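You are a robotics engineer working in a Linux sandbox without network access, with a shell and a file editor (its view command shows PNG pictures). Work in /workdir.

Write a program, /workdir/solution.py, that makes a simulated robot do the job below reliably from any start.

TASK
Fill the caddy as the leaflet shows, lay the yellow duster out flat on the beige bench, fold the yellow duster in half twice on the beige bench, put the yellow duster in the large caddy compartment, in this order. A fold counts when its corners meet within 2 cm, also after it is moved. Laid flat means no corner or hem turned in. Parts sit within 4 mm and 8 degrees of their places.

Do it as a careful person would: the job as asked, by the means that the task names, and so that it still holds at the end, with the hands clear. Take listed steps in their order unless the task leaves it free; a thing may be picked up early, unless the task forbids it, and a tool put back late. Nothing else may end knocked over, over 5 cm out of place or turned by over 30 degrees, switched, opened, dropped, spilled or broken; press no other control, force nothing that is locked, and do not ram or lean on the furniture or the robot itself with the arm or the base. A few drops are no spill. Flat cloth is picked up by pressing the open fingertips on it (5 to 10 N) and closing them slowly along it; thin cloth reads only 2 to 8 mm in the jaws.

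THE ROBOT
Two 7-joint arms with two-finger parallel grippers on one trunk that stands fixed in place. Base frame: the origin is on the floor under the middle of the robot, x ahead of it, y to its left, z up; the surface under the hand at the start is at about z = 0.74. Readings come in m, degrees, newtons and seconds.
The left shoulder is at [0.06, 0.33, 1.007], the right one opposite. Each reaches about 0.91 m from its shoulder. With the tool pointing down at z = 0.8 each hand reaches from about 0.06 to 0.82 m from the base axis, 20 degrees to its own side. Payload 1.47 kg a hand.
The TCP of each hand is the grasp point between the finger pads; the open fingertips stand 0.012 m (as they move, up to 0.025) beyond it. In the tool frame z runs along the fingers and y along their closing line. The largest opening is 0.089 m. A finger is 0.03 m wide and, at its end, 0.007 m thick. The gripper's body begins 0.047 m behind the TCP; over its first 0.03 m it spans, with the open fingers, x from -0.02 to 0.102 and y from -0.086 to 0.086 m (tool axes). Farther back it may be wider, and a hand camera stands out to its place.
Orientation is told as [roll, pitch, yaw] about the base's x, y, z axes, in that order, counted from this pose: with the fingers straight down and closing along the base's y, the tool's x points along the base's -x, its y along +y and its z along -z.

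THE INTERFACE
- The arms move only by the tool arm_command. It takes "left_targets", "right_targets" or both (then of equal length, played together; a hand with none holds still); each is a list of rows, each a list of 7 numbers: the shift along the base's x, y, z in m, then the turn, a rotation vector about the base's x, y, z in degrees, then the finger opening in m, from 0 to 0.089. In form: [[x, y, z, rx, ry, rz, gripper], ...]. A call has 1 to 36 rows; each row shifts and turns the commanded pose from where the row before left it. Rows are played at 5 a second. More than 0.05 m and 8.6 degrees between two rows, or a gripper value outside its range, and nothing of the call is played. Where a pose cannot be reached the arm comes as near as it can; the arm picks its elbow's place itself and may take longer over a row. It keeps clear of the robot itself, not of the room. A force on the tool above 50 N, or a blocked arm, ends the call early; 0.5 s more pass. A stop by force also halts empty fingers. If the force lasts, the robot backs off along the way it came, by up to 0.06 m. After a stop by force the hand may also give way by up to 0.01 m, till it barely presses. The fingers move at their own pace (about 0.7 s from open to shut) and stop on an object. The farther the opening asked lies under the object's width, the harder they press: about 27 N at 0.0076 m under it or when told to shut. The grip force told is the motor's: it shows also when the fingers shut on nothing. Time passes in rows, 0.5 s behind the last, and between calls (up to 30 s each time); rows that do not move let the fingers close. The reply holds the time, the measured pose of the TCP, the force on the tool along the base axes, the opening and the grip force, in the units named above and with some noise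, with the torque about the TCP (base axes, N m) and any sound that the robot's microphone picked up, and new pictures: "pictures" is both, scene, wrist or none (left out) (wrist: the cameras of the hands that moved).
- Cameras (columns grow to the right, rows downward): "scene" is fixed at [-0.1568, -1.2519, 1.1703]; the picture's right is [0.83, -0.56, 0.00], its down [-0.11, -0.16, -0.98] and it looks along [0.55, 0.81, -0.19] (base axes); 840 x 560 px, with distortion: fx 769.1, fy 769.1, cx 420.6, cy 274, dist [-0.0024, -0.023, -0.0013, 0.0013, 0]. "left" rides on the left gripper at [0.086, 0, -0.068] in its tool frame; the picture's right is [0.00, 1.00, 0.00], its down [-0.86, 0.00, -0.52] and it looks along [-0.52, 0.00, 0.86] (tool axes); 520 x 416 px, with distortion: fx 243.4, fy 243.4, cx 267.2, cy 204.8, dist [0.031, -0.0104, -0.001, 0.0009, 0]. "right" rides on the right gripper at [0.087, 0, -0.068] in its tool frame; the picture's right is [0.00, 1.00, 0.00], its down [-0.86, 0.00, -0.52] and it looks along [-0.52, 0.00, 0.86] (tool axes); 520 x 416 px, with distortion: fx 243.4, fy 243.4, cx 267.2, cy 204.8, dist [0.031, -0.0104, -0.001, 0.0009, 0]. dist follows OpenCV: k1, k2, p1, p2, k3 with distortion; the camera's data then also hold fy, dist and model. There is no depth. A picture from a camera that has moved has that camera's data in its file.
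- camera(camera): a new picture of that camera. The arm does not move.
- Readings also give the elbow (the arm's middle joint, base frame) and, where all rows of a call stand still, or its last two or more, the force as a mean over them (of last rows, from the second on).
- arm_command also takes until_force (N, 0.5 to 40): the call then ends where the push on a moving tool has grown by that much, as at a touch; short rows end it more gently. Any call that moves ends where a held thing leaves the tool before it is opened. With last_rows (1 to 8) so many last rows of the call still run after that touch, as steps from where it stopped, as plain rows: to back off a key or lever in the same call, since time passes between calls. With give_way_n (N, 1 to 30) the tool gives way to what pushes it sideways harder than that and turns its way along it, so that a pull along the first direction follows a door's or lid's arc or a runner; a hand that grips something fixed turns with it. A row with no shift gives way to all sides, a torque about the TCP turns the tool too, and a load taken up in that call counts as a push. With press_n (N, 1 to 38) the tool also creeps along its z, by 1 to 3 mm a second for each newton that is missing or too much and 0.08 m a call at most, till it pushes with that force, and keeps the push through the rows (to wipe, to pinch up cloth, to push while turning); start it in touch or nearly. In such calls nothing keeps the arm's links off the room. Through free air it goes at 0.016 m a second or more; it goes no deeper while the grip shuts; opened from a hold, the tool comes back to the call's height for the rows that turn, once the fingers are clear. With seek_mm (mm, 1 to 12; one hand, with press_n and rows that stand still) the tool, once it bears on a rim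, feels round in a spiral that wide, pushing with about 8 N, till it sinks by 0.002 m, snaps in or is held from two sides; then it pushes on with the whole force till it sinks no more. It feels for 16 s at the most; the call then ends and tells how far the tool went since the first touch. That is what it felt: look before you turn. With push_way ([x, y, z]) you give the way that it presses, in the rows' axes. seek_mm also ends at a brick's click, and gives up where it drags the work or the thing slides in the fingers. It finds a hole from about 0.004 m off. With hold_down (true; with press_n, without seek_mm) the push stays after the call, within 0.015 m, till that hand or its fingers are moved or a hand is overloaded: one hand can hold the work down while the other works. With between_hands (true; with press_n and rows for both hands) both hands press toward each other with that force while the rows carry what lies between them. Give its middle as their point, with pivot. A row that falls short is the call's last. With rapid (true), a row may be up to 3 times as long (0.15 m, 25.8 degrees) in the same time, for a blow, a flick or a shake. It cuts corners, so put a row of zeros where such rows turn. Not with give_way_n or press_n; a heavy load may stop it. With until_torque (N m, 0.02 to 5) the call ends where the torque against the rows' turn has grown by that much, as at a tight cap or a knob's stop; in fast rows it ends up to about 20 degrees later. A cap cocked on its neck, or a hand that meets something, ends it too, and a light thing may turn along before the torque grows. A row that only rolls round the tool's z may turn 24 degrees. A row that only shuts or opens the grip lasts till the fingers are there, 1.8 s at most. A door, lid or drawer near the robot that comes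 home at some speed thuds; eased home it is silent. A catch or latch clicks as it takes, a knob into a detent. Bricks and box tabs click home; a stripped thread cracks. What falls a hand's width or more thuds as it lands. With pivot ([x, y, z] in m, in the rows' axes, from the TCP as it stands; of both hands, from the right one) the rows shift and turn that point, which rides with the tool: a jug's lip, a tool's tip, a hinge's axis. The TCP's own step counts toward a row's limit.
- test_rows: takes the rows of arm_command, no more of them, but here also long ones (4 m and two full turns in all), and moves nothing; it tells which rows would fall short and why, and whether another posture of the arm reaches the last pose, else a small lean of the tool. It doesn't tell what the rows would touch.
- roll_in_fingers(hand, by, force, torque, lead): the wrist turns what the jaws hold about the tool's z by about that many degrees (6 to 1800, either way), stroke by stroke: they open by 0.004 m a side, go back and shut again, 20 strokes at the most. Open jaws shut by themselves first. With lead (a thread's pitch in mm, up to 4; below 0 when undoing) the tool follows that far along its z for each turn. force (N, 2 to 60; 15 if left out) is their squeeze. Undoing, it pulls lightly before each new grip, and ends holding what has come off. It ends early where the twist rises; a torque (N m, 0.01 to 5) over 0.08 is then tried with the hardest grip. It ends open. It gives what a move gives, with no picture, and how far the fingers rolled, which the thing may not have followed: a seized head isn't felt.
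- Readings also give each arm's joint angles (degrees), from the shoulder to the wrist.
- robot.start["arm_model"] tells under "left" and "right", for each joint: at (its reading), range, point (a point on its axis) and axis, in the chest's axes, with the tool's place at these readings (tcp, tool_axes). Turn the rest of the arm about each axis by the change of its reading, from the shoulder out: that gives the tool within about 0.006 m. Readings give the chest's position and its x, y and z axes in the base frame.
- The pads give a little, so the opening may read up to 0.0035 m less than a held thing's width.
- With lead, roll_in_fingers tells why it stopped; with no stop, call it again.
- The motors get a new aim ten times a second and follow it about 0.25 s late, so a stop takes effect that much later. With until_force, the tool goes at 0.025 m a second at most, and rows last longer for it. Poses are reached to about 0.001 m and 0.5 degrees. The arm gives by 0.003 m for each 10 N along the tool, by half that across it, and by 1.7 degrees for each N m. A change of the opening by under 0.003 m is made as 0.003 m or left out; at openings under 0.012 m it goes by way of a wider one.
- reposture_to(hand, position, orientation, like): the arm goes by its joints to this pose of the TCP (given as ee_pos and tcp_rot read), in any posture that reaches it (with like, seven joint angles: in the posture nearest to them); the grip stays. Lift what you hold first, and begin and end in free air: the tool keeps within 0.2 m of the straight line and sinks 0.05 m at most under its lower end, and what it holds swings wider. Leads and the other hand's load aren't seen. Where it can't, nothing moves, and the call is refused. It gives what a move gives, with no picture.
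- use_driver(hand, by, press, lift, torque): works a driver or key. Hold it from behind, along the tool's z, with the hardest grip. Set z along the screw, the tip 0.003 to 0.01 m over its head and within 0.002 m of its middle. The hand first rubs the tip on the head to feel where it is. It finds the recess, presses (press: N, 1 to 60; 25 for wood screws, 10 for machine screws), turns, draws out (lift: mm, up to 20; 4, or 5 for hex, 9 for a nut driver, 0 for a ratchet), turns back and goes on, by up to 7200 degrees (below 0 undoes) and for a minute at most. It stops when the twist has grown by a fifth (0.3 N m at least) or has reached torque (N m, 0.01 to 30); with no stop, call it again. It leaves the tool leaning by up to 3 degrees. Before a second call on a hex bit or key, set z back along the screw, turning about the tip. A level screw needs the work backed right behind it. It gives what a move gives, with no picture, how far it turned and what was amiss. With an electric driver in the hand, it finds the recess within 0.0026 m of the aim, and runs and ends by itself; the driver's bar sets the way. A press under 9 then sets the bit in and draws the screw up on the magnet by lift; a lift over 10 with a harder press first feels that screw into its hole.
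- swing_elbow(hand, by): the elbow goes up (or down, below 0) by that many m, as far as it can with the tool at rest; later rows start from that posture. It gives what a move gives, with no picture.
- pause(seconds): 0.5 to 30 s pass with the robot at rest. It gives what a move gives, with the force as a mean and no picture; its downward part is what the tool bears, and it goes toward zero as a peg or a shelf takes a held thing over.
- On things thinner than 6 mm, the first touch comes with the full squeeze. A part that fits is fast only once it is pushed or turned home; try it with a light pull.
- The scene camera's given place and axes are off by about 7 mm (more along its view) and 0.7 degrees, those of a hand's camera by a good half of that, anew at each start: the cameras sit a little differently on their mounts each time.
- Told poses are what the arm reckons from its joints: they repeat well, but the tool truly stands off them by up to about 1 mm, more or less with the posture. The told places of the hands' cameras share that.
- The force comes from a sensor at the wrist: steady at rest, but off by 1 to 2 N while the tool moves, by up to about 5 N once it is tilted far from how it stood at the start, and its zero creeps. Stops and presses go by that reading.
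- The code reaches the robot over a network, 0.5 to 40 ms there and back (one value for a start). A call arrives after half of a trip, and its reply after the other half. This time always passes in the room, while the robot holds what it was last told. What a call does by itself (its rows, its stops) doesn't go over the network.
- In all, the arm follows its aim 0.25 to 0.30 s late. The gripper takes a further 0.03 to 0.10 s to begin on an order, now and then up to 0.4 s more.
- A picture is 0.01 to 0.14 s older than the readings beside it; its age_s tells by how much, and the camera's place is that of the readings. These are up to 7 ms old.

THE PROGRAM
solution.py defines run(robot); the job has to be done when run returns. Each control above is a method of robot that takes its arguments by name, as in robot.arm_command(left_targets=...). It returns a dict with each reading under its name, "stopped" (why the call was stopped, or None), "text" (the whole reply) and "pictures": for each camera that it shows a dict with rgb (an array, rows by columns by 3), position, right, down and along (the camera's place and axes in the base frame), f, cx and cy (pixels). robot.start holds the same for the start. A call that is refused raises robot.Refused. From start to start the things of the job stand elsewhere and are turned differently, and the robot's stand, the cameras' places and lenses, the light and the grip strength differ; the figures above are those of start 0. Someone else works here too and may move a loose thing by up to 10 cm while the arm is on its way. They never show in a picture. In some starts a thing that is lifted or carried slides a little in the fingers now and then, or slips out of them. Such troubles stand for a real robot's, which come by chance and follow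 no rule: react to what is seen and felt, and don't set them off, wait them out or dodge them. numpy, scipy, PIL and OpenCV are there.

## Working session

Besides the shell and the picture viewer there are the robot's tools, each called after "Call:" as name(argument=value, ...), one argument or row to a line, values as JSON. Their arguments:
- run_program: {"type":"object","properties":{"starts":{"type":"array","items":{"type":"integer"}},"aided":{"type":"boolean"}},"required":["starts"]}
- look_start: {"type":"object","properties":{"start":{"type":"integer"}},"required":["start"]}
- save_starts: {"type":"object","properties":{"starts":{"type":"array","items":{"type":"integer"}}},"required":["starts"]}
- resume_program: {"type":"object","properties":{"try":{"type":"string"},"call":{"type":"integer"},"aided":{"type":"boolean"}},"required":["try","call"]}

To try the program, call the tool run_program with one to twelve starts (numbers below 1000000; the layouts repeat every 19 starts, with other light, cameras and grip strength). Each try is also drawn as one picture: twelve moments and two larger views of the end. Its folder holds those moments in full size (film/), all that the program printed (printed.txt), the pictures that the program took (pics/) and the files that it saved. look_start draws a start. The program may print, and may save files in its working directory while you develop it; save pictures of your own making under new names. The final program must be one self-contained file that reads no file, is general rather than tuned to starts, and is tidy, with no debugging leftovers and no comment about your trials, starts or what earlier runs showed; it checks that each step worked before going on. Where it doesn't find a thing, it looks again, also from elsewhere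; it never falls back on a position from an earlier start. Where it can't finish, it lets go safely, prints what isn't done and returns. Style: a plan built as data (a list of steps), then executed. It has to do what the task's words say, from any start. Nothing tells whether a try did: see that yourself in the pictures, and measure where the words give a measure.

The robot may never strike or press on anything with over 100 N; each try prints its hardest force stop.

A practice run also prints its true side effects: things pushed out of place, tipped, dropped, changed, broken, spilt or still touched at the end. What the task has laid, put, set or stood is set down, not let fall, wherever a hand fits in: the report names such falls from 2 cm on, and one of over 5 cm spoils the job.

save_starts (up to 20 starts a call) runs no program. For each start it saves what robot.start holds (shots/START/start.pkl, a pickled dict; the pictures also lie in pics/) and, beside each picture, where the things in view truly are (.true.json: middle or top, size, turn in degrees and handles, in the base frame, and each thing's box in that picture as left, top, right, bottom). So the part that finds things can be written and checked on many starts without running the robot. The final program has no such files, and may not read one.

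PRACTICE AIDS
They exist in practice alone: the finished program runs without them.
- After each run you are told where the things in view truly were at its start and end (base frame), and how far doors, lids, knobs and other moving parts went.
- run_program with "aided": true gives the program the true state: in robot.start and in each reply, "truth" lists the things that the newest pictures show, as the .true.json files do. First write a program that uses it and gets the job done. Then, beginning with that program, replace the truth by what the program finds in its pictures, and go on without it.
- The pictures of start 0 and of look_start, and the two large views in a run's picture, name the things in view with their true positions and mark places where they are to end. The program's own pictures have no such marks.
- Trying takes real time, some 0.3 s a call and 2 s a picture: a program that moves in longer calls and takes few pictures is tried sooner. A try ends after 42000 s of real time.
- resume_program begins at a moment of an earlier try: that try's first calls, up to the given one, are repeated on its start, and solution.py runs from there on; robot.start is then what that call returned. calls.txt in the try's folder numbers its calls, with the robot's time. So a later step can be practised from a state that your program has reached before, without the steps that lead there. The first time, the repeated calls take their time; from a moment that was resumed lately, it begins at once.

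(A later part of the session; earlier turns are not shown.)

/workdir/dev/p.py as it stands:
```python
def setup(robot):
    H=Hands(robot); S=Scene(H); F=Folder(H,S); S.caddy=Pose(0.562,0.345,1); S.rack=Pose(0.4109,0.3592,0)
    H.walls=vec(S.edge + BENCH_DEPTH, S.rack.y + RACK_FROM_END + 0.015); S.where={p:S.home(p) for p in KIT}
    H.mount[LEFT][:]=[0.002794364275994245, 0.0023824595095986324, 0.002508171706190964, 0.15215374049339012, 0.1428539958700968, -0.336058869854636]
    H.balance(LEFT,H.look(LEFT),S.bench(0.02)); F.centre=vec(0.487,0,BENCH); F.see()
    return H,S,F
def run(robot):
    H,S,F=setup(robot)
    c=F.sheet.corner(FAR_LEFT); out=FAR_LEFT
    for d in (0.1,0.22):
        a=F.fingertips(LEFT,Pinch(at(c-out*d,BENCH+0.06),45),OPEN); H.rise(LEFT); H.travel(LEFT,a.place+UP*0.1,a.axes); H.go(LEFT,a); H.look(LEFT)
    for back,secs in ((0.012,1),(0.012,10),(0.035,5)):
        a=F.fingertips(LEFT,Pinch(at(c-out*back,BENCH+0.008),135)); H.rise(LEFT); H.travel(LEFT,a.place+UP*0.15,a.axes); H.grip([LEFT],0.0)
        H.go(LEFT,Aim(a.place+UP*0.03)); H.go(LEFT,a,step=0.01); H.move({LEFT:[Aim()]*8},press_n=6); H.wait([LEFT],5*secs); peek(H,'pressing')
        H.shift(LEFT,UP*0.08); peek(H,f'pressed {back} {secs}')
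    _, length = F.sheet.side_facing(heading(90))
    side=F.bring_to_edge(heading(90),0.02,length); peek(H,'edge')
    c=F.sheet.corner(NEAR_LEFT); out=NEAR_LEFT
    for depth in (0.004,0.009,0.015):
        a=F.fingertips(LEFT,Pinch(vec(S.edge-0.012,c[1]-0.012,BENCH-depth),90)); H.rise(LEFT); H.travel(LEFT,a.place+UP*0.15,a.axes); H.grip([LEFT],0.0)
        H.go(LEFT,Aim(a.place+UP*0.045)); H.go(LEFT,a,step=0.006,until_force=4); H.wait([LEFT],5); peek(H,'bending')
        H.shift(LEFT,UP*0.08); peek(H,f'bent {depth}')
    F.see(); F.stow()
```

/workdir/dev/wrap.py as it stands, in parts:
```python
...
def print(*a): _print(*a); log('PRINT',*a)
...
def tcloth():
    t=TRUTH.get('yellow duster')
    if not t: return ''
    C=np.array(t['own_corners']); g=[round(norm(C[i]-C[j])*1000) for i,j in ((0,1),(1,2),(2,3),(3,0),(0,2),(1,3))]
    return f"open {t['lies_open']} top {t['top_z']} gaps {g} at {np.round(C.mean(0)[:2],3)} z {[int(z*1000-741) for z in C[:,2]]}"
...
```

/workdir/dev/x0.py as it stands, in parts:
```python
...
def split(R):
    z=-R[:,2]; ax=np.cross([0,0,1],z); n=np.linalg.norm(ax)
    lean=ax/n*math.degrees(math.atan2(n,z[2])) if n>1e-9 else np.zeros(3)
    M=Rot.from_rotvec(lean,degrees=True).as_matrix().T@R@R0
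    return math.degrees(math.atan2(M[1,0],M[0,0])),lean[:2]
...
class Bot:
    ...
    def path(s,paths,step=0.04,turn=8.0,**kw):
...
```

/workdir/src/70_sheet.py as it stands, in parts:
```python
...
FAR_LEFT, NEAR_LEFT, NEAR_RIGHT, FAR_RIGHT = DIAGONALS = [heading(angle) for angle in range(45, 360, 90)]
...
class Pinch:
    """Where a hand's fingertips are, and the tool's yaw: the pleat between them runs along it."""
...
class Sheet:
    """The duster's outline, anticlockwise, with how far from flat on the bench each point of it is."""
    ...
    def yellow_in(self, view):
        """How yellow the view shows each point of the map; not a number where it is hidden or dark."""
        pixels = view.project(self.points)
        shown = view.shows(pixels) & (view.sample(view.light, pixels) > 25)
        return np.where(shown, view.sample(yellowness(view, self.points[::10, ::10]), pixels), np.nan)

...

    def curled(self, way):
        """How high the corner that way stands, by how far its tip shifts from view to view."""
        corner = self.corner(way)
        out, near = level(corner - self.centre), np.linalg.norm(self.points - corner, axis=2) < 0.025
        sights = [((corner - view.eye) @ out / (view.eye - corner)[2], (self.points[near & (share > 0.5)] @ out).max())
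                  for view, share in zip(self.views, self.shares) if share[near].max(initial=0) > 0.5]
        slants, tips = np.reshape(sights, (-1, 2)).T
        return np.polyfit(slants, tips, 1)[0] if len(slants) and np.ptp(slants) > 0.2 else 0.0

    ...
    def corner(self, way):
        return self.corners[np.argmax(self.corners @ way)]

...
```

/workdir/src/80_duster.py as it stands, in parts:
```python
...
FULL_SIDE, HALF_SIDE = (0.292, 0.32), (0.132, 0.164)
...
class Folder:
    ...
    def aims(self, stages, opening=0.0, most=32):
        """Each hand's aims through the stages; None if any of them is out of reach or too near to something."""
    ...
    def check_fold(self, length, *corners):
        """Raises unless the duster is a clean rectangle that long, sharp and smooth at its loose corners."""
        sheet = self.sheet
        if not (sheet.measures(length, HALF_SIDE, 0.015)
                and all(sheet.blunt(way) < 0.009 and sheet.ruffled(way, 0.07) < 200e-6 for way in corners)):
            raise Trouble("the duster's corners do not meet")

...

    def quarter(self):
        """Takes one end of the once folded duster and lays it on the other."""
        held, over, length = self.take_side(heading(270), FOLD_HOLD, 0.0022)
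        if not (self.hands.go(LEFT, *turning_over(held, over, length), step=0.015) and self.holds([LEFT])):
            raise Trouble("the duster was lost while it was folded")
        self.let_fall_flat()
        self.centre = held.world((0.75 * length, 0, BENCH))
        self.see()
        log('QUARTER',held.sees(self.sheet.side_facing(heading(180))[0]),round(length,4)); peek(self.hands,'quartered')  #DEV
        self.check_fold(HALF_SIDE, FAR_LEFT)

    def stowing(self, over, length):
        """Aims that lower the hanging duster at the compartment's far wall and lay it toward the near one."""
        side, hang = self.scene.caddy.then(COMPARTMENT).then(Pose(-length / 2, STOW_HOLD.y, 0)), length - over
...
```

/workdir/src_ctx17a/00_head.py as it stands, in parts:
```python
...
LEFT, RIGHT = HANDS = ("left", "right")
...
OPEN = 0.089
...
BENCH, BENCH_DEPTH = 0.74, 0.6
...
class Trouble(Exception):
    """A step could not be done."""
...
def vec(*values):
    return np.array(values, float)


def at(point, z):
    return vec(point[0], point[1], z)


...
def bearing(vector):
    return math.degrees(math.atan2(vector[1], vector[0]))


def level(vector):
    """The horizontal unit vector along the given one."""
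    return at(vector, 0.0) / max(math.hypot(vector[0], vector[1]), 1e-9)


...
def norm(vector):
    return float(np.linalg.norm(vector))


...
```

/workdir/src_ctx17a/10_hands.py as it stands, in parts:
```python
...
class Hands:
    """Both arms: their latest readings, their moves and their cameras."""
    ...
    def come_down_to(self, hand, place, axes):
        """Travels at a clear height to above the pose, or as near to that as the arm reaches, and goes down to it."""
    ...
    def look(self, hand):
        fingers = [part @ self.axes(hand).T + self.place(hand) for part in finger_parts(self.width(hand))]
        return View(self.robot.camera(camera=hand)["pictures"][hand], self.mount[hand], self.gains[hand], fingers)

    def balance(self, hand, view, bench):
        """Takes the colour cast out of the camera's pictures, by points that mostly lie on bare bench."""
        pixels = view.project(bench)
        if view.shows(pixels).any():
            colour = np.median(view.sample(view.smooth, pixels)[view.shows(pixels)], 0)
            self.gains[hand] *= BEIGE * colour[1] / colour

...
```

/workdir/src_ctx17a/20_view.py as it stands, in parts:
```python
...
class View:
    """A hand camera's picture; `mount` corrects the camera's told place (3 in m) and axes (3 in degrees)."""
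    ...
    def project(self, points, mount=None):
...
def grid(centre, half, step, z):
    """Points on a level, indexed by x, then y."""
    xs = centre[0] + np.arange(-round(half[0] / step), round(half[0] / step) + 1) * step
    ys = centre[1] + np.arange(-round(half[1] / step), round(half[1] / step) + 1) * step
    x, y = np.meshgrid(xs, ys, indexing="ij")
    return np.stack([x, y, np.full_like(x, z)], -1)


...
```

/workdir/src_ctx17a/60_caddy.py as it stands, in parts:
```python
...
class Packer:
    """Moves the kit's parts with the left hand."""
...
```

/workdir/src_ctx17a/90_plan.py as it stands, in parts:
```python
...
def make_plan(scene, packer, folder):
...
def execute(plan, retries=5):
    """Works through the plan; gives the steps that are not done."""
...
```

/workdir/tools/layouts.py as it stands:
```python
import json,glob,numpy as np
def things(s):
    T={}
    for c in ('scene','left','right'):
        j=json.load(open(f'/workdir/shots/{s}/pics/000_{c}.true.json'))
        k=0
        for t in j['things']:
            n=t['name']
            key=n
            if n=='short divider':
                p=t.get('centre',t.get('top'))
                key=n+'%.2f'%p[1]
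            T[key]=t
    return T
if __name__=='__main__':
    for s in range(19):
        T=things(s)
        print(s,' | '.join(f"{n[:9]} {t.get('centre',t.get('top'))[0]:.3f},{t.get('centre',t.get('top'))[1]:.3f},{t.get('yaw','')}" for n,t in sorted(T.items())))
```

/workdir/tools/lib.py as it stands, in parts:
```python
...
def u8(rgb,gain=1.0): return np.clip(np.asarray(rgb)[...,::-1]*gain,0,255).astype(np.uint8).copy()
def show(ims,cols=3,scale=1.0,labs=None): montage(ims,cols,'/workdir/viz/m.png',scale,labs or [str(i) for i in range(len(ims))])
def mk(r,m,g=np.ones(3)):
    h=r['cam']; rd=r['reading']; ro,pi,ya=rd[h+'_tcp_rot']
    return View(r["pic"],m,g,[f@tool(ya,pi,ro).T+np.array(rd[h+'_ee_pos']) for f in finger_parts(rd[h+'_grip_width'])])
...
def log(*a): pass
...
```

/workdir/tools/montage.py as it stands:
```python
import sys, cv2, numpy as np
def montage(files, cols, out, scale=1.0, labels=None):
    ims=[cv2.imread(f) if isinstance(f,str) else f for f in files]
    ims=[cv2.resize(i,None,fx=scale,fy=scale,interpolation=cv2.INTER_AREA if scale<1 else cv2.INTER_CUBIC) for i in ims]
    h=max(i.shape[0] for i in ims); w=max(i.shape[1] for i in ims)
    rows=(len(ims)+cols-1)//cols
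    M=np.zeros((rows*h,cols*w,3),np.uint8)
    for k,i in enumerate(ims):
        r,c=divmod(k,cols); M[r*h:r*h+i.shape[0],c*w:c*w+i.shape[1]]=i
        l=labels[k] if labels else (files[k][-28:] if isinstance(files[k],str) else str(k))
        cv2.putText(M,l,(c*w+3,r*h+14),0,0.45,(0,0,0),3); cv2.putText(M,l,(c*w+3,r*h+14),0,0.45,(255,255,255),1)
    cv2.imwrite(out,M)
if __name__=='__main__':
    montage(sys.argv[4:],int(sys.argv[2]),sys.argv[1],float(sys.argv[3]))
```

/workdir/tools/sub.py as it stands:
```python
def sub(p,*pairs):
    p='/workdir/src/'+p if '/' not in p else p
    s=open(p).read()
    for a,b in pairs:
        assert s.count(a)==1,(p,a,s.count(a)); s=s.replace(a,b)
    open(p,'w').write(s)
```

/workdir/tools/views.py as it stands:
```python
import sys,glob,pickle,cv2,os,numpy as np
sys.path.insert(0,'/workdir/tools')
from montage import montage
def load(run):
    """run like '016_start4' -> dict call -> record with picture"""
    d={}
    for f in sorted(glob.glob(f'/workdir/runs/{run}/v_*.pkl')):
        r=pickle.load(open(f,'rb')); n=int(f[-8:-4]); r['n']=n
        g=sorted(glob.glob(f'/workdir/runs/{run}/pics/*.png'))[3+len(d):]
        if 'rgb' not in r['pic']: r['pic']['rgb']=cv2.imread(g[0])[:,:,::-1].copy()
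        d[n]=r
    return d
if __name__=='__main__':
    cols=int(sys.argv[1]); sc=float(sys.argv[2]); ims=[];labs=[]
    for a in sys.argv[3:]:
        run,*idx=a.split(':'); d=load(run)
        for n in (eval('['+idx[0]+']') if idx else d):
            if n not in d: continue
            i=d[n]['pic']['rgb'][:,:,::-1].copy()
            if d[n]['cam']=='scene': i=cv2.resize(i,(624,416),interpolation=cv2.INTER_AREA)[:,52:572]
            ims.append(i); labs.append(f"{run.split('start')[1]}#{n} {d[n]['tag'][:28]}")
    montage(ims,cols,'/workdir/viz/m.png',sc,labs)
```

```bash
cd /workdir && grep -B4 "PEEK bending" runs/094_start541/log.txt | cut -c1-260; cat > /tmp/a.py <<'EOF'
import sys; sys.path.insert(0,'/workdir/tools')
from lib import *
import re
d='/workdir/runs/094_start541'
ld=lambda n:pickle.load(open(d+'/v_%04d.pkl'%n,'rb'))
L=open(d+'/log.txt').read().split('\n')
ns=[int(re.match(r'  #(\d+)',L[i-1])[1]) for i,l in enumerate(L) if l.startswith(('PEEK bending','PEEK bent'))]
ims=[];labs=[]
for n in (18,22,*ns[-2:]):
    r=ld(n); im=u8(r['pic']['rgb'])
    if r['cam']=='scene':
        t=[t for t in r['truth'] if t['name']=='yellow duster'][0]
        v=View(r['pic'],np.zeros(6),np.ones(3),[]); p=v.project(np.array([t['own_corners'][0]]))[0]
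        im=cv2.getRectSubPix(im,(130,104),(float(p[0]),float(p[1])))
    ims.append(cv2.resize(im,(520,416),interpolation=cv2.INTER_CUBIC)); labs.append(str(n))
show(ims,2,1.0,labs)
EOF
python /tmp/a.py
```

```text
  #80 1122s/192  l:[0.2661 0.091 0.8045] [ 0.1 -0.1 90. ] F[-1.  0.3 -0.1] T[-0.05 -0.12 0.03] w0.0 j[48, -11, 2, 160, 1, 31, -41] head pan, tilt: [6.2, 55.3]
  #81 1125s/197  l:[0.2679 0.0901 0.769 ] [ 0.1 0.2 90. ] F[-0.5 0.3 2.2] T[-0.13 -0.07 0.02] w0.0 j[47, -3, 2, 160, 1, 23, -42] head pan, tilt: [6.2, 55.3] stopped in row 8 (left hand): the force on the tool changed by as much as was asked; the commanded pose
  #82 1126s/202 wait l:[0.2678 0.0901 0.769 ] [ 0.1 0.1 90. ] F[-0.5 0.3 2.3] T[-0.14 -0.11 0.02] w0.0 j[47, -3, 2, 160, 1, 23, -41] head pan, tilt: [6.2, 55.3]
  #83 camera scene peek
PEEK bending open 0.28 top 0.756 gaps [7, 5, 4, 8, 11, 5] [[-1, -6, 2], [2, 0, -1], [1, 5, 0], [-2, 2, 1]]
--
  #89 1132s/209  l:[0.267 0.0905 0.8002] [ 0.2 0. 90. ] F[-0.8 0.7 -0.2] T[-0.1 -0.11 0.03] w0.0 j[48, -10, 2, 160, 1, 30, -42] head pan, tilt: [6.2, 55.3]
  #90 1134s/215  l:[0.2679 0.0898 0.7691] [ 0.1 0.1 90. ] F[-0.2 0.8 2.6] T[-0.11 -0.11 0.03] w0.0 j[47, -3, 2, 160, 1, 23, -41] head pan, tilt: [6.2, 55.3] stopped in row 8 (left hand): the force on the tool changed by as much as was asked; the commanded pose
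  #91 1136s/223 wait l:[0.2676 0.0898 0.7691] [ 0.1 0.1 90. ] F[-0.1 0.4 2.4] T[-0.06 -0.12 0.04] w0.0 j[47, -3, 2, 160, 0, 23, -41] head pan, tilt: [6.2, 55.3]
  #92 camera scene peek
PEEK bending open 0.28 top 0.756 gaps [7, 5, 4, 7, 10, 5] [[-1, -6, 2], [2, -1, -1], [1, 4, 0], [-2, 2, 1]]
--
  #98 1141s/231  l:[0.2666 0.0908 0.7945] [ 0.2 0. 90. ] F[-0.7 0.8 0.3] T[-0.12 -0.1  0.02] w0.0 j[46, -9, 3, 160, 1, 29, -42] head pan, tilt: [6.2, 55.3]
  #99 1143s/236  l:[0.2677 0.0901 0.7691] [ 0.  0.1 90. ] F[-0.2 0.9 2.3] T[-0.12 -0.12 0.04] w0.0 j[46, -3, 3, 160, 1, 22, -42] head pan, tilt: [6.2, 55.3] stopped in row 7 (left hand): the force on the tool changed by as much as was asked; the commanded pose
  #100 1145s/242 wait l:[0.2675 0.0901 0.7691] [ 0.1 0.1 90. ] F[-0.3 0.7 2.3] T[-0.12 -0.15 0.04] w0.0 j[46, -3, 4, 160, 1, 22, -42] head pan, tilt: [6.2, 55.3]
  #101 camera scene peek
PEEK bending open 0.28 top 0.756 gaps [7, 5, 4, 7, 10, 5] [[-1, -6, 2], [2, -1, -1], [1, 4, 0], [-2, 2, 1]]
```

View /workdir/viz/m.png

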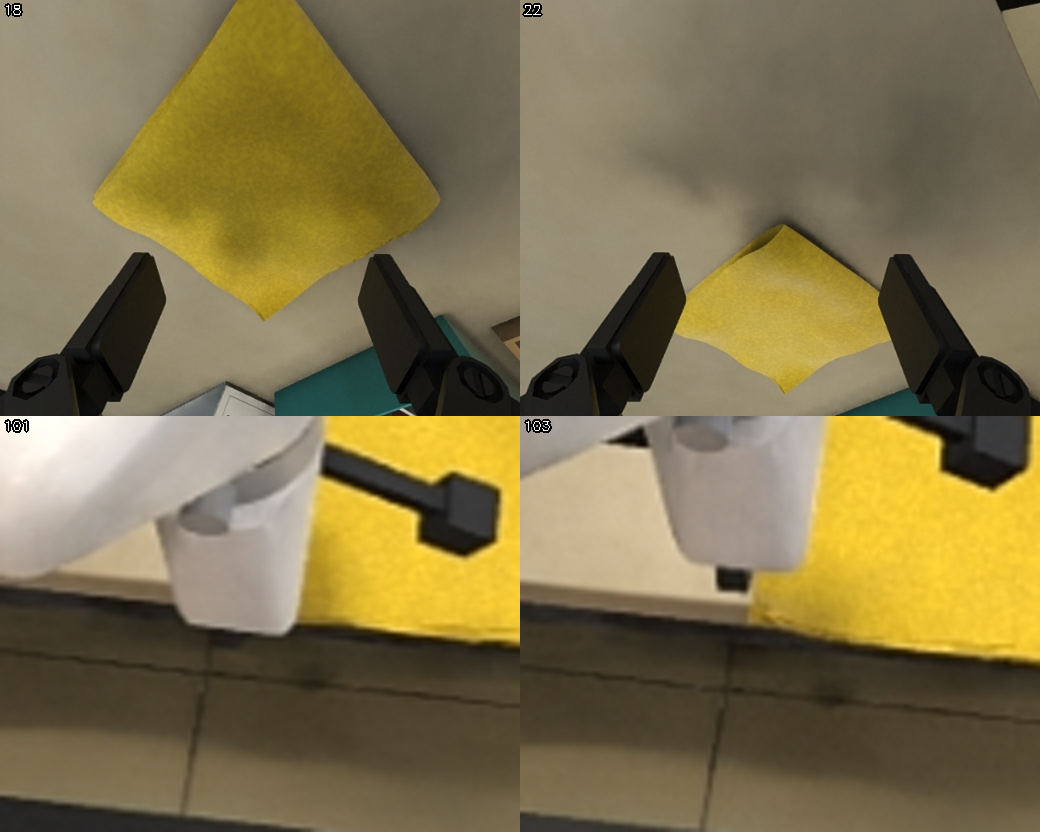

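```bash
cd /workdir && cat > /tmp/a.py <<'EOF'
import sys; sys.path.insert(0,'/workdir/tools')
from lib import *
d='/workdir/runs/094_start541'
ld=lambda n:pickle.load(open(d+'/v_%04d.pkl'%n,'rb'))
m=np.array([0.002794364275994245, 0.0023824595095986324, 0.002508171706190964, 0.15215374049339012, 0.1428539958700968, -0.336058869854636])
H=Hands.__new__(Hands); H.gains={LEFT:np.ones(3)}; H.balance(LEFT,mk(ld(1),m),grid((0.5,0.0),(0.2,0.3),0.02,BENCH))
V=[mk(ld(n),m,H.gains[LEFT]) for n in (6,9,12,15,18,22)]
sh=Sheet(V[:4],vec(0.487,0,BENCH)); c=sh.corner(FAR_LEFT); out=level(c-sh.centre)
C=np.array([t for t in ld(18)['truth'] if t['name']=='yellow duster'][0]['own_corners']); print((C-c)@out*1000,(C-c)[:,2]*1000)
for v in V:
    s=sh.yellow_in(v); near=np.linalg.norm(sh.points-c,axis=2)<0.06; sl=(c-v.eye)@out/(v.eye-c)[2]
    print(round(sl,2),round(((sh.points[near&(s>0.5)]-c)@out).max()*1000,1))
EOF
python /tmp/a.py; grep -B2 "#18 cam\|#22 cam" runs/094_start541/log.txt | cut -c1-200
```

```text
  #16 1029s/19 travel l:[0.4943 0.0049 0.912 ] [ 0. -0.2 45. ] F[-0.5 0.8 -0.2] T[-0.12 -0.08 0.03] w0.0887 j[38, 17, -1, 105, 0, 58, -98] head pan, tilt: [6.2, 55.3]
  #17 1030s/19  l:[0.4938 0.0049 0.8116] [ 0.  0.1 44.9] F[-0.5 0.8 -0.5] T[-0.13 -0.08 0.03] w0.0887 j[36, 25, 0, 111, 0, 44, -98] head pan, tilt: [6.2, 55.3]
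  #18 camera left 
--
  #20 1033s/22 travel l:[ 0.41  -0.0785 0.9124] [-0.1 0.1 44.9] F[-0.5 0.7 -0.3] T[-0.1 -0.07 0.03] w0.0887 j[48, 16, 2, 106, 0, 58, -85] head pan, tilt: [6.2, 55.3]
  #21 1035s/23  l:[ 0.4085 -0.0803 0.8121] [-0.1 0.1 44.9] F[-0.8 0.5 -0.1] T[-0.09 -0.12 0.04] w0.0887 j[47, 24, 2, 112, -1, 44, -84] head pan, tilt: [6.2, 55.3]
  #22 camera left Traceback (most recent call last):
  File "/tmp/a.py", line 6, in <module>
    H=Hands.__new__(Hands); H.gains={LEFT:np.ones(3)}; H.balance(LEFT,mk(ld(1),m),grid((0.5,0.0),(0.2,0.3),0.02,BENCH))
                                                                      ~~^^^^^^^^^
  File "/workdir/tools/lib.py", line 11, in mk
    h=r['cam']; rd=r['reading']; ro,pi,ya=rd[h+'_tcp_rot']
                                          ~~^^^^^^^^^^^^^^
KeyError: 'left_tcp_rot'
```

```bash
cd /workdir && sed -i 's/mk(ld(1),m)/mk(ld(6),m)/' /tmp/a.py && python /tmp/a.py
```

```text
[-11.2309  -4.1356   0.1317  -6.9636] [20.  0.  1. 18.]
0.39 -1.3
0.6 2.1
-0.2 -3.4
0.44 -1.2
1.35 18.5
2.23 -15.6
```

```bash
cd /workdir && python - <<'EOF'
import sys
sys.path.insert(0,'tools')
from sub import sub
sub('70_sheet.py',("""    def curled(self, way):
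        \"\"\"How high the corner that way stands, by how far its tip shifts from view to view.\"\"\"
        corner = self.corner(way)
        out, near = level(corner - self.centre), np.linalg.norm(self.points - corner, axis=2) < 0.025
        sights = [((corner - view.eye) @ out / (view.eye - corner)[2], (self.points[near & (share > 0.5)] @ out).max())
                  for view, share in zip(self.views, self.shares) if share[near].max(initial=0) > 0.5]
""","""    def curled(self, way, views=None):
        \"\"\"How high the corner that way stands, by how far its tip shifts from view to view.\"\"\"
        seen = zip(views, map(self.yellow_in, views)) if views else zip(self.views, self.shares)
        corner, out = self.corner(way), level(self.corner(way) - self.centre)
        near = np.linalg.norm(self.points - corner - 0.008 * out, axis=2) < 0.024
        sights = [((corner - view.eye) @ out / (view.eye - corner)[2], (self.points[near & (share > 0.5)] @ out).max())
                  for view, share in seen if share[near].max(initial=0) > 0.5]
"""))
sub('80_duster.py',("""    def quarter(self):
""","""    def gape(self, way):
        \"\"\"How high the upper layers stand at the corner that way, by two low looks across the duster.\"\"\"
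        over, views = at(self.sheet.corner(way), BENCH + 0.06), []
        paths = self.aims([{LEFT: Pinch(over - way * back, bearing(way))} for back in (0.115, 0.026)], OPEN)
        for aim in paths[LEFT] if paths else ():
            self.hands.come_down_to(LEFT, aim.place, aim.axes)
            views.append(self.hands.look(LEFT))
        log('GAPE',len(views),round(self.sheet.curled(way, views)*1000,1),tcloth())  #DEV
        return self.sheet.curled(way, views)

    def quarter(self):
"""),("""        self.check_fold(HALF_SIDE, FAR_LEFT)
""","""        self.check_fold(HALF_SIDE, FAR_LEFT)
        if self.gape(FAR_LEFT) > 0.0145 + 0.0015 * self.rounds:
            raise Trouble("the duster's upper corners stand up")
"""))
EOF
python - <<'EOF'
s=open('/workdir/dev/p.py').read()
s=s[:s.index('def run')]+'''def run(robot):
    H,S,F=setup(robot); F.rounds=1
    F.gape(FAR_LEFT)
    print(execute(make_plan(S,Packer(H,S),F)[8:]))
'''
open('/workdir/dev/p.py','w').write(s)
EOF
tools/b.sh dev/p.py
```

```text
(no output)
```

Call:
resume_program(
  try="093_start541",
  call=592,
  aided=true,
)

```text
start 541: the program ran to its end; ended at 3036 s after 1005 calls; force stops 0; side effects: none; picture: runs/095_start541/film.png
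truly, at the start (base frame, m): caddy middle [0.562, 0.346, 0.765], turned -89.0 degrees; long divider middle [0.394, 0.36, 0.765], turned -90.0 degrees; short divider middle [0.429, 0.426, 0.765], turned -90.0 degrees; short divider middle [0.429, 0.294, 0.765], turned -90.0 degrees; glass spray bottle middle [0.318, 0.144, 0.816], turned 154.0 degrees; cream cleaner bottle middle [0.401, 0.561, 0.811], turned 145.0 degrees; pink sponge middle [0.344, 0.295, 0.77], turned -81.0 degrees; yellow duster middle [0.504, -0.068, 0.756], its own corners [[0.578, -0.021, 0.741], [0.619, -0.115, 0.741], [0.399, -0.081, 0.741], [0.487, 0.032, 0.741]], 36% lying open; beige bench top [0.58, -0.33, 0.74], turned -90.0 degrees; large caddy compartment top [0.561, 0.4, 0.743], turned -89.0 degrees; leaflet middle [0.784, 0.344, 0.873], turned -91.0 degrees
truly, at the end (base frame, m): caddy middle [0.562, 0.345, 0.765], turned -89.0 degrees; long divider middle [0.563, 0.299, 0.766], turned -179.0 degrees; short divider middle [0.529, 0.243, 0.766], turned 91.0 degrees; short divider middle [0.597, 0.244, 0.766], turned -89.0 degrees; glass spray bottle middle [0.633, 0.246, 0.82], turned -90.0 degrees; cream cleaner bottle middle [0.564, 0.245, 0.815], turned -90.0 degrees; pink sponge middle [0.496, 0.244, 0.774], turned -89.0 degrees; yellow duster middle [0.562, 0.401, 0.748], its own corners [[0.494, 0.469, 0.76], [0.489, 0.469, 0.745], [0.491, 0.474, 0.752], [0.494, 0.473, 0.76]], 27% lying open; beige bench top [0.58, -0.33, 0.74], turned -90.0 degrees; large caddy compartment top [0.561, 0.399, 0.743], turned -89.0 degrees; leaflet middle [0.784, 0.344, 0.873], turned -91.0 degrees
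Could not fold the duster in half again: the duster's upper corners stand up.
Could not fold the duster in half again: the duster's upper corners stand up.
[]
```

```bash
cd /workdir && d=$(ls -d runs/* | tail -1); echo $d; grep -v '^  #' $d/log.txt | grep "GAPE\|STEP\|SEE\|STOWED\|PRINT" | cut -c1-200 | head -50
```

```text
runs/095_start541
SEE 0.264 0.005 [149. 153. 157. 156.] curl 8 blunt 6.8 ruf 0 open 0.27 top 0.761 gaps [21, 5, 18, 5, 22, 18] at [0.561 0.072] z [20, 0, 1, 18]
GAPE 2 20.6 open 0.27 top 0.761 gaps [21, 5, 18, 5, 22, 18] at [0.561 0.072] z [20, 0, 1, 18]
STEP lay the duster out flat
SEE 0.264 0.0049 [149. 153. 157. 155.] curl 8 blunt 6.8 ruf 0 open 0.27 top 0.761 gaps [21, 5, 18, 5, 22, 18] at [0.561 0.072] z [20, 0, 1, 18]
SEE 0.207 0.0169 [143. 136. 180. 117.] curl 13 blunt 25.8 ruf 3315 open 0.23 top 0.797 gaps [144, 22, 95, 91, 133, 115] at [ 0.501 -0.082] z [0, 0, 0, 11]
SEE 0.403 0.0252 [207. 174. 295. 135.] curl 14 blunt 29.5 ruf 6971 open 0.41 top 0.774 gaps [165, 110, 273, 98, 221, 248] at [ 0.521 -0.156] z [22, 0, 7, 21]
SEE 0.761 0.0339 [217. 267. 270. 296.] curl 12 blunt 12.0 ruf 4350 open 0.76 top 0.765 gaps [299, 190, 287, 235, 382, 340] at [ 0.534 -0.096] z [6, 12, 20, 24]
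SEE 1.004 0.0088 [303. 290. 298. 309.] curl 16 blunt 11.5 ruf 0 open 0.98 top 0.759 gaps [290, 303, 301, 285, 423, 410] at [ 0.511 -0.086] z [1, 0, 3, 18]
SEE 0.92 0.0088 [291. 284. 268. 306.] curl 19 blunt 6.7 ruf 3047 open 0.9 top 0.764 gaps [287, 285, 259, 301, 399, 402] at [ 0.533 -0.077] z [0, 20, 23, 0]
SEE 1.03 0.0074 [303. 304. 306. 302.] curl 17 blunt 10.4 ruf 0 open 1.0 top 0.76 gaps [302, 303, 296, 296, 432, 414] at [ 0.509 -0.078] z [2, 0, 0, 19]
SEE 0.994 0.0057 [296. 286. 303. 309.] curl 21 blunt 6.5 ruf 235 open 0.97 top 0.763 gaps [286, 294, 298, 306, 429, 407] at [ 0.554 -0.074] z [0, 22, 8, 0]
SEE 1.038 0.007 [305. 307. 306. 301.] curl 15 blunt 9.1 ruf 0 open 0.99 top 0.756 gaps [304, 303, 301, 298, 433, 420] at [ 0.508 -0.079] z [4, 0, 0, 15]
STEP fold the duster in half
SEE 0.52 0.0034 [151. 308. 151. 306.] curl 6 blunt 4.2 ruf 0 open 0.51 top 0.751 gaps [4, 301, 3, 304, 305, 300] at [ 0.386 -0.079] z [0, 1, 1, 0]
STEP fold the duster in half again
SEE 0.522 0.0051 [305. 152. 307. 152.] curl 4 blunt 5.1 ruf 0 open 0.51 top 0.75 gaps [4, 303, 2, 305, 306, 302] at [0.409 0.054] z [-2, 1, 1, 0]
SEE 0.263 0.0033 [149. 156. 154. 153.] curl 10 blunt 3.9 ruf 0 open 0.28 top 0.757 gaps [11, 7, 2, 17, 16, 9] at [0.564 0.057] z [16, 7, 1, 0]
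GAPE 2 18.6 open 0.28 top 0.757 gaps [11, 7, 2, 17, 16, 9] at [0.564 0.057] z [16, 7, 1, 0]
PRINT Could not fold the duster in half again: the duster's upper corners stand up.
STEP lay the duster out flat
SEE 0.263 0.0043 [149. 156. 154. 153.] curl 11 blunt 3.8 ruf 0 open 0.28 top 0.757 gaps [11, 7, 2, 17, 16, 9] at [0.564 0.057] z [16, 7, 1, 0]
SEE 0.182 0.0368 [ 99. 116. 201. 139.] curl 15 blunt 10.1 ruf 2451 open 0.22 top 0.82 gaps [202, 22, 57, 148, 205, 55] at [ 0.442 -0.096] z [12, 0, 0, 0]
SEE 0.214 0.0177 [205. 111. 182.  94.] curl 25 blunt 14.2 ruf 1965 open 0.25 top 0.793 gaps [118, 111, 111, 89, 192, 47] at [ 0.459 -0.072] z [3, 0, 0, 18]
SEE 0.357 0.0178 [243. 216.  51. 258.] curl 21 blunt 20.6 ruf 5248 open 0.38 top 0.786 gaps [226, 24, 167, 204, 232, 179] at [ 0.533 -0.082] z [0, 31, 16, 0]
SEE 0.458 0.0166 [119. 280. 231. 294.] curl 21 blunt 22.7 ruf 4633 open 0.47 top 0.789 gaps [223, 179, 196, 280, 118, 348] at [ 0.57 -0.06] z [9, 28, 1, 24]
SEE 0.857 0.0178 [269. 280. 256. 307.] curl 28 blunt 21.3 ruf 2755 open 0.84 top 0.771 gaps [223, 294, 254, 239, 351, 361] at [ 0.538 -0.102] z [27, 29, 10, 30]
SEE 0.988 0.0047 [305. 276. 305. 305.] curl 2 blunt 6.0 ruf 1491 open 0.97 top 0.759 gaps [301, 307, 277, 306, 429, 414] at [ 0.511 -0.096] z [3, 0, 0, 1]
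SEE 0.982 0.0073 [298. 286. 295. 307.] curl 21 blunt 8.8 ruf 541 open 0.96 top 0.763 gaps [277, 298, 306, 302, 428, 407] at [ 0.553 -0.072] z [0, 22, 6, 0]
SEE 1.028 0.0054 [304. 307. 304. 299.] curl 19 blunt 6.4 ruf 0 open 0.99 top 0.761 gaps [296, 307, 302, 295, 431, 417] at [ 0.506 -0.081] z [1, 0, 0, 20]
SEE 1.027 0.0047 [305. 296. 303. 308.] curl 18 blunt 6.1 ruf 0 open 1.0 top 0.76 gaps [290, 302, 308, 305, 430, 422] at [ 0.556 -0.055] z [0, 19, 6, 0]
STEP fold the duster in half
SEE 0.521 0.0033 [152. 307. 152. 305.] curl 6 blunt 4.6 ruf 0 open 0.52 top 0.75 gaps [299, 8, 302, 4, 304, 297] at [ 0.384 -0.082] z [0, 0, 6, 0]
STEP fold the duster in half again
SEE 0.519 0.0064 [303. 151. 306. 153.] curl 5 blunt 8.3 ruf 0 open 0.52 top 0.75 gaps [300, 9, 304, 4, 306, 298] at [0.404 0.075] z [-5, 0, 6, -5]
SEE 0.261 0.004 [150. 154. 153. 155.] curl 14 blunt 5.2 ruf 0 open 0.28 top 0.76 gaps [19, 9, 10, 3, 11, 18] at [0.561 0.078] z [19, 0, 8, 18]
GAPE 2 19.7 open 0.28 top 0.76 gaps [19, 9, 10, 3, 11, 18] at [0.561 0.078] z [19, 0, 8, 18]
PRINT Could not fold the duster in half again: the duster's upper corners stand up.
STEP lay the duster out flat
SEE 0.262 0.0039 [150. 154. 153. 155.] curl 14 blunt 5.3 ruf 0 open 0.28 top 0.76 gaps [19, 9, 10, 3, 11, 18] at [0.561 0.078] z [19, 0, 8, 18]
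SEE 0.53 0.0341 [283. 280. 224. 147.] curl 14 blunt 47.8 ruf 5654 open 0.53 top 0.771 gaps [212, 217, 189, 169, 342, 183] at [ 0.526 -0.059] z [0, 15, 0, 0]
SEE 0.978 0.01 [312. 276. 283. 314.] curl 7 blunt 10.1 ruf 893 open 0.97 top 0.76 gaps [260, 266, 307, 303, 401, 400] at [ 0.518 -0.081] z [0, 0, 0, 0]
SEE 1.038 0.0068 [304. 305. 307. 304.] curl 21 blunt 9.2 ruf 0 open 1.0 top 0.764 gaps [301, 307, 295, 293, 432, 413] at [ 0.506 -0.08 ] z [2, 0, 0, 23]
SEE 1.008 0.0151 [309. 297. 290. 309.] curl 5 blunt 18.9 ruf 0 open 0.98 top 0.767 gaps [270, 277, 305, 305, 428, 388] at [ 0.512 -0.072] z [0, 26, 6, 0]
SEE 1.032 0.0083 [306. 307. 303. 301.] curl 19 blunt 8.2 ruf 0 open 0.99 top 0.761 gaps [290, 307, 299, 294, 429, 411] at [ 0.508 -0.082] z [2, 0, 0, 20]
SEE 1.027 0.0072 [307. 295. 301. 310.] curl 5 blunt 8.5 ruf 0 open 0.99 top 0.751 gaps [284, 303, 307, 303, 426, 421] at [ 0.508 -0.081] z [0, 0, 6, 0]
STEP fold the duster in half
SEE 0.523 0.0033 [153. 308. 152. 304.] curl 8 blunt 4.2 ruf 0 open 0.51 top 0.75 gaps [298, 8, 301, 4, 301, 298] at [ 0.386 -0.079] z [0, 0, 4, 1]
STEP fold the duster in half again
SEE 0.524 0.0028 [307. 152. 306. 153.] curl 4 blunt 3.7 ruf 0 open 0.51 top 0.749 gaps [299, 8, 303, 4, 303, 299] at [0.409 0.075] z [0, 0, 5, 1]
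SEE 0.263 0.0034 [150. 156. 153. 153.] curl 12 blunt 4.6 ruf 0 open 0.28 top 0.756 gaps [11, 8, 4, 5, 6, 12] at [0.563 0.078] z [10, 0, 6, 9]
```

```bash
cd /workdir && python - <<'EOF'
import sys
sys.path.insert(0,'tools')
from sub import sub
sub('80_duster.py',("> 0.0145 + 0.0015 * self.rounds","> 0.017 + 0.001 * self.rounds"))
EOF
tools/final.sh; python tools/names.py; grep -n "log(\|peek(\|truth\|tcloth\|open(" solution.py | head; cp solution.py solution_096.py; rm -rf src_ctx17a; cp -r src src_ctx17a; cat tools/judge.py
```

```text
2506 solution.py
unused []
lines 2506 long []
660:    mean, _ = level_map(views, lambda view: np.log(view.smooth @ BRIGHT + 10), points)
770:    tints = np.log(view.smooth + 4) @ np.array([(1, -1, 0), (-1, 0, 1), (0, 1, 0)], np.float32).T
787:        colours = cv2.GaussianBlur(np.log(view.sample(view.rgb, view.project(patch)) + 10), (0, 0), 1.5)
1874:            light = ndimage.gaussian_filter(np.log(view.sample(view.light, pixels) + 1)[nearest], 1.5)
2207:    def ways_to_open(self, spot, inward):
2228:        pinches, yaws, lift = next(self.ways_to_open(spot, inward), (None,) * 3)
"""judge.py < lines: start caddy(x y yaw) long(x y yaw) short short spray cleaner sponge, then 12 corner numbers (mm, deg)"""
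import sys,numpy as np
from itertools import combinations
for l in sys.stdin:
    v=np.array(l.split(),float)
    if not len(v): continue
    P=v[1:22].reshape(7,3); C=v[22:].reshape(4,3)
    want=np.array([(0,-46),(-34,-101),(34,-101),(68,-100.3),(0,-100.3),(-68,-100.3)])
    best=None
    for d in np.arange(-.5,.51,.1):
        a=np.radians(P[0,2]+90+d); R=np.array([[np.cos(a),-np.sin(a)],[np.sin(a),np.cos(a)]])
        e=np.linalg.norm((P[1:,:2]-P[0,:2])@R-want,axis=1)
        if best is None or e[:3].sum()<best[:3].sum(): best=e
    ang=np.abs((P[4:,2]-P[0,2]+180)%360-180)
    print(int(v[0]),'parts mm',np.round(best,1),'deg',ang.max(),'corners mm',round(max(np.linalg.norm(a-b) for a,b in combinations(C,2)),1))
```

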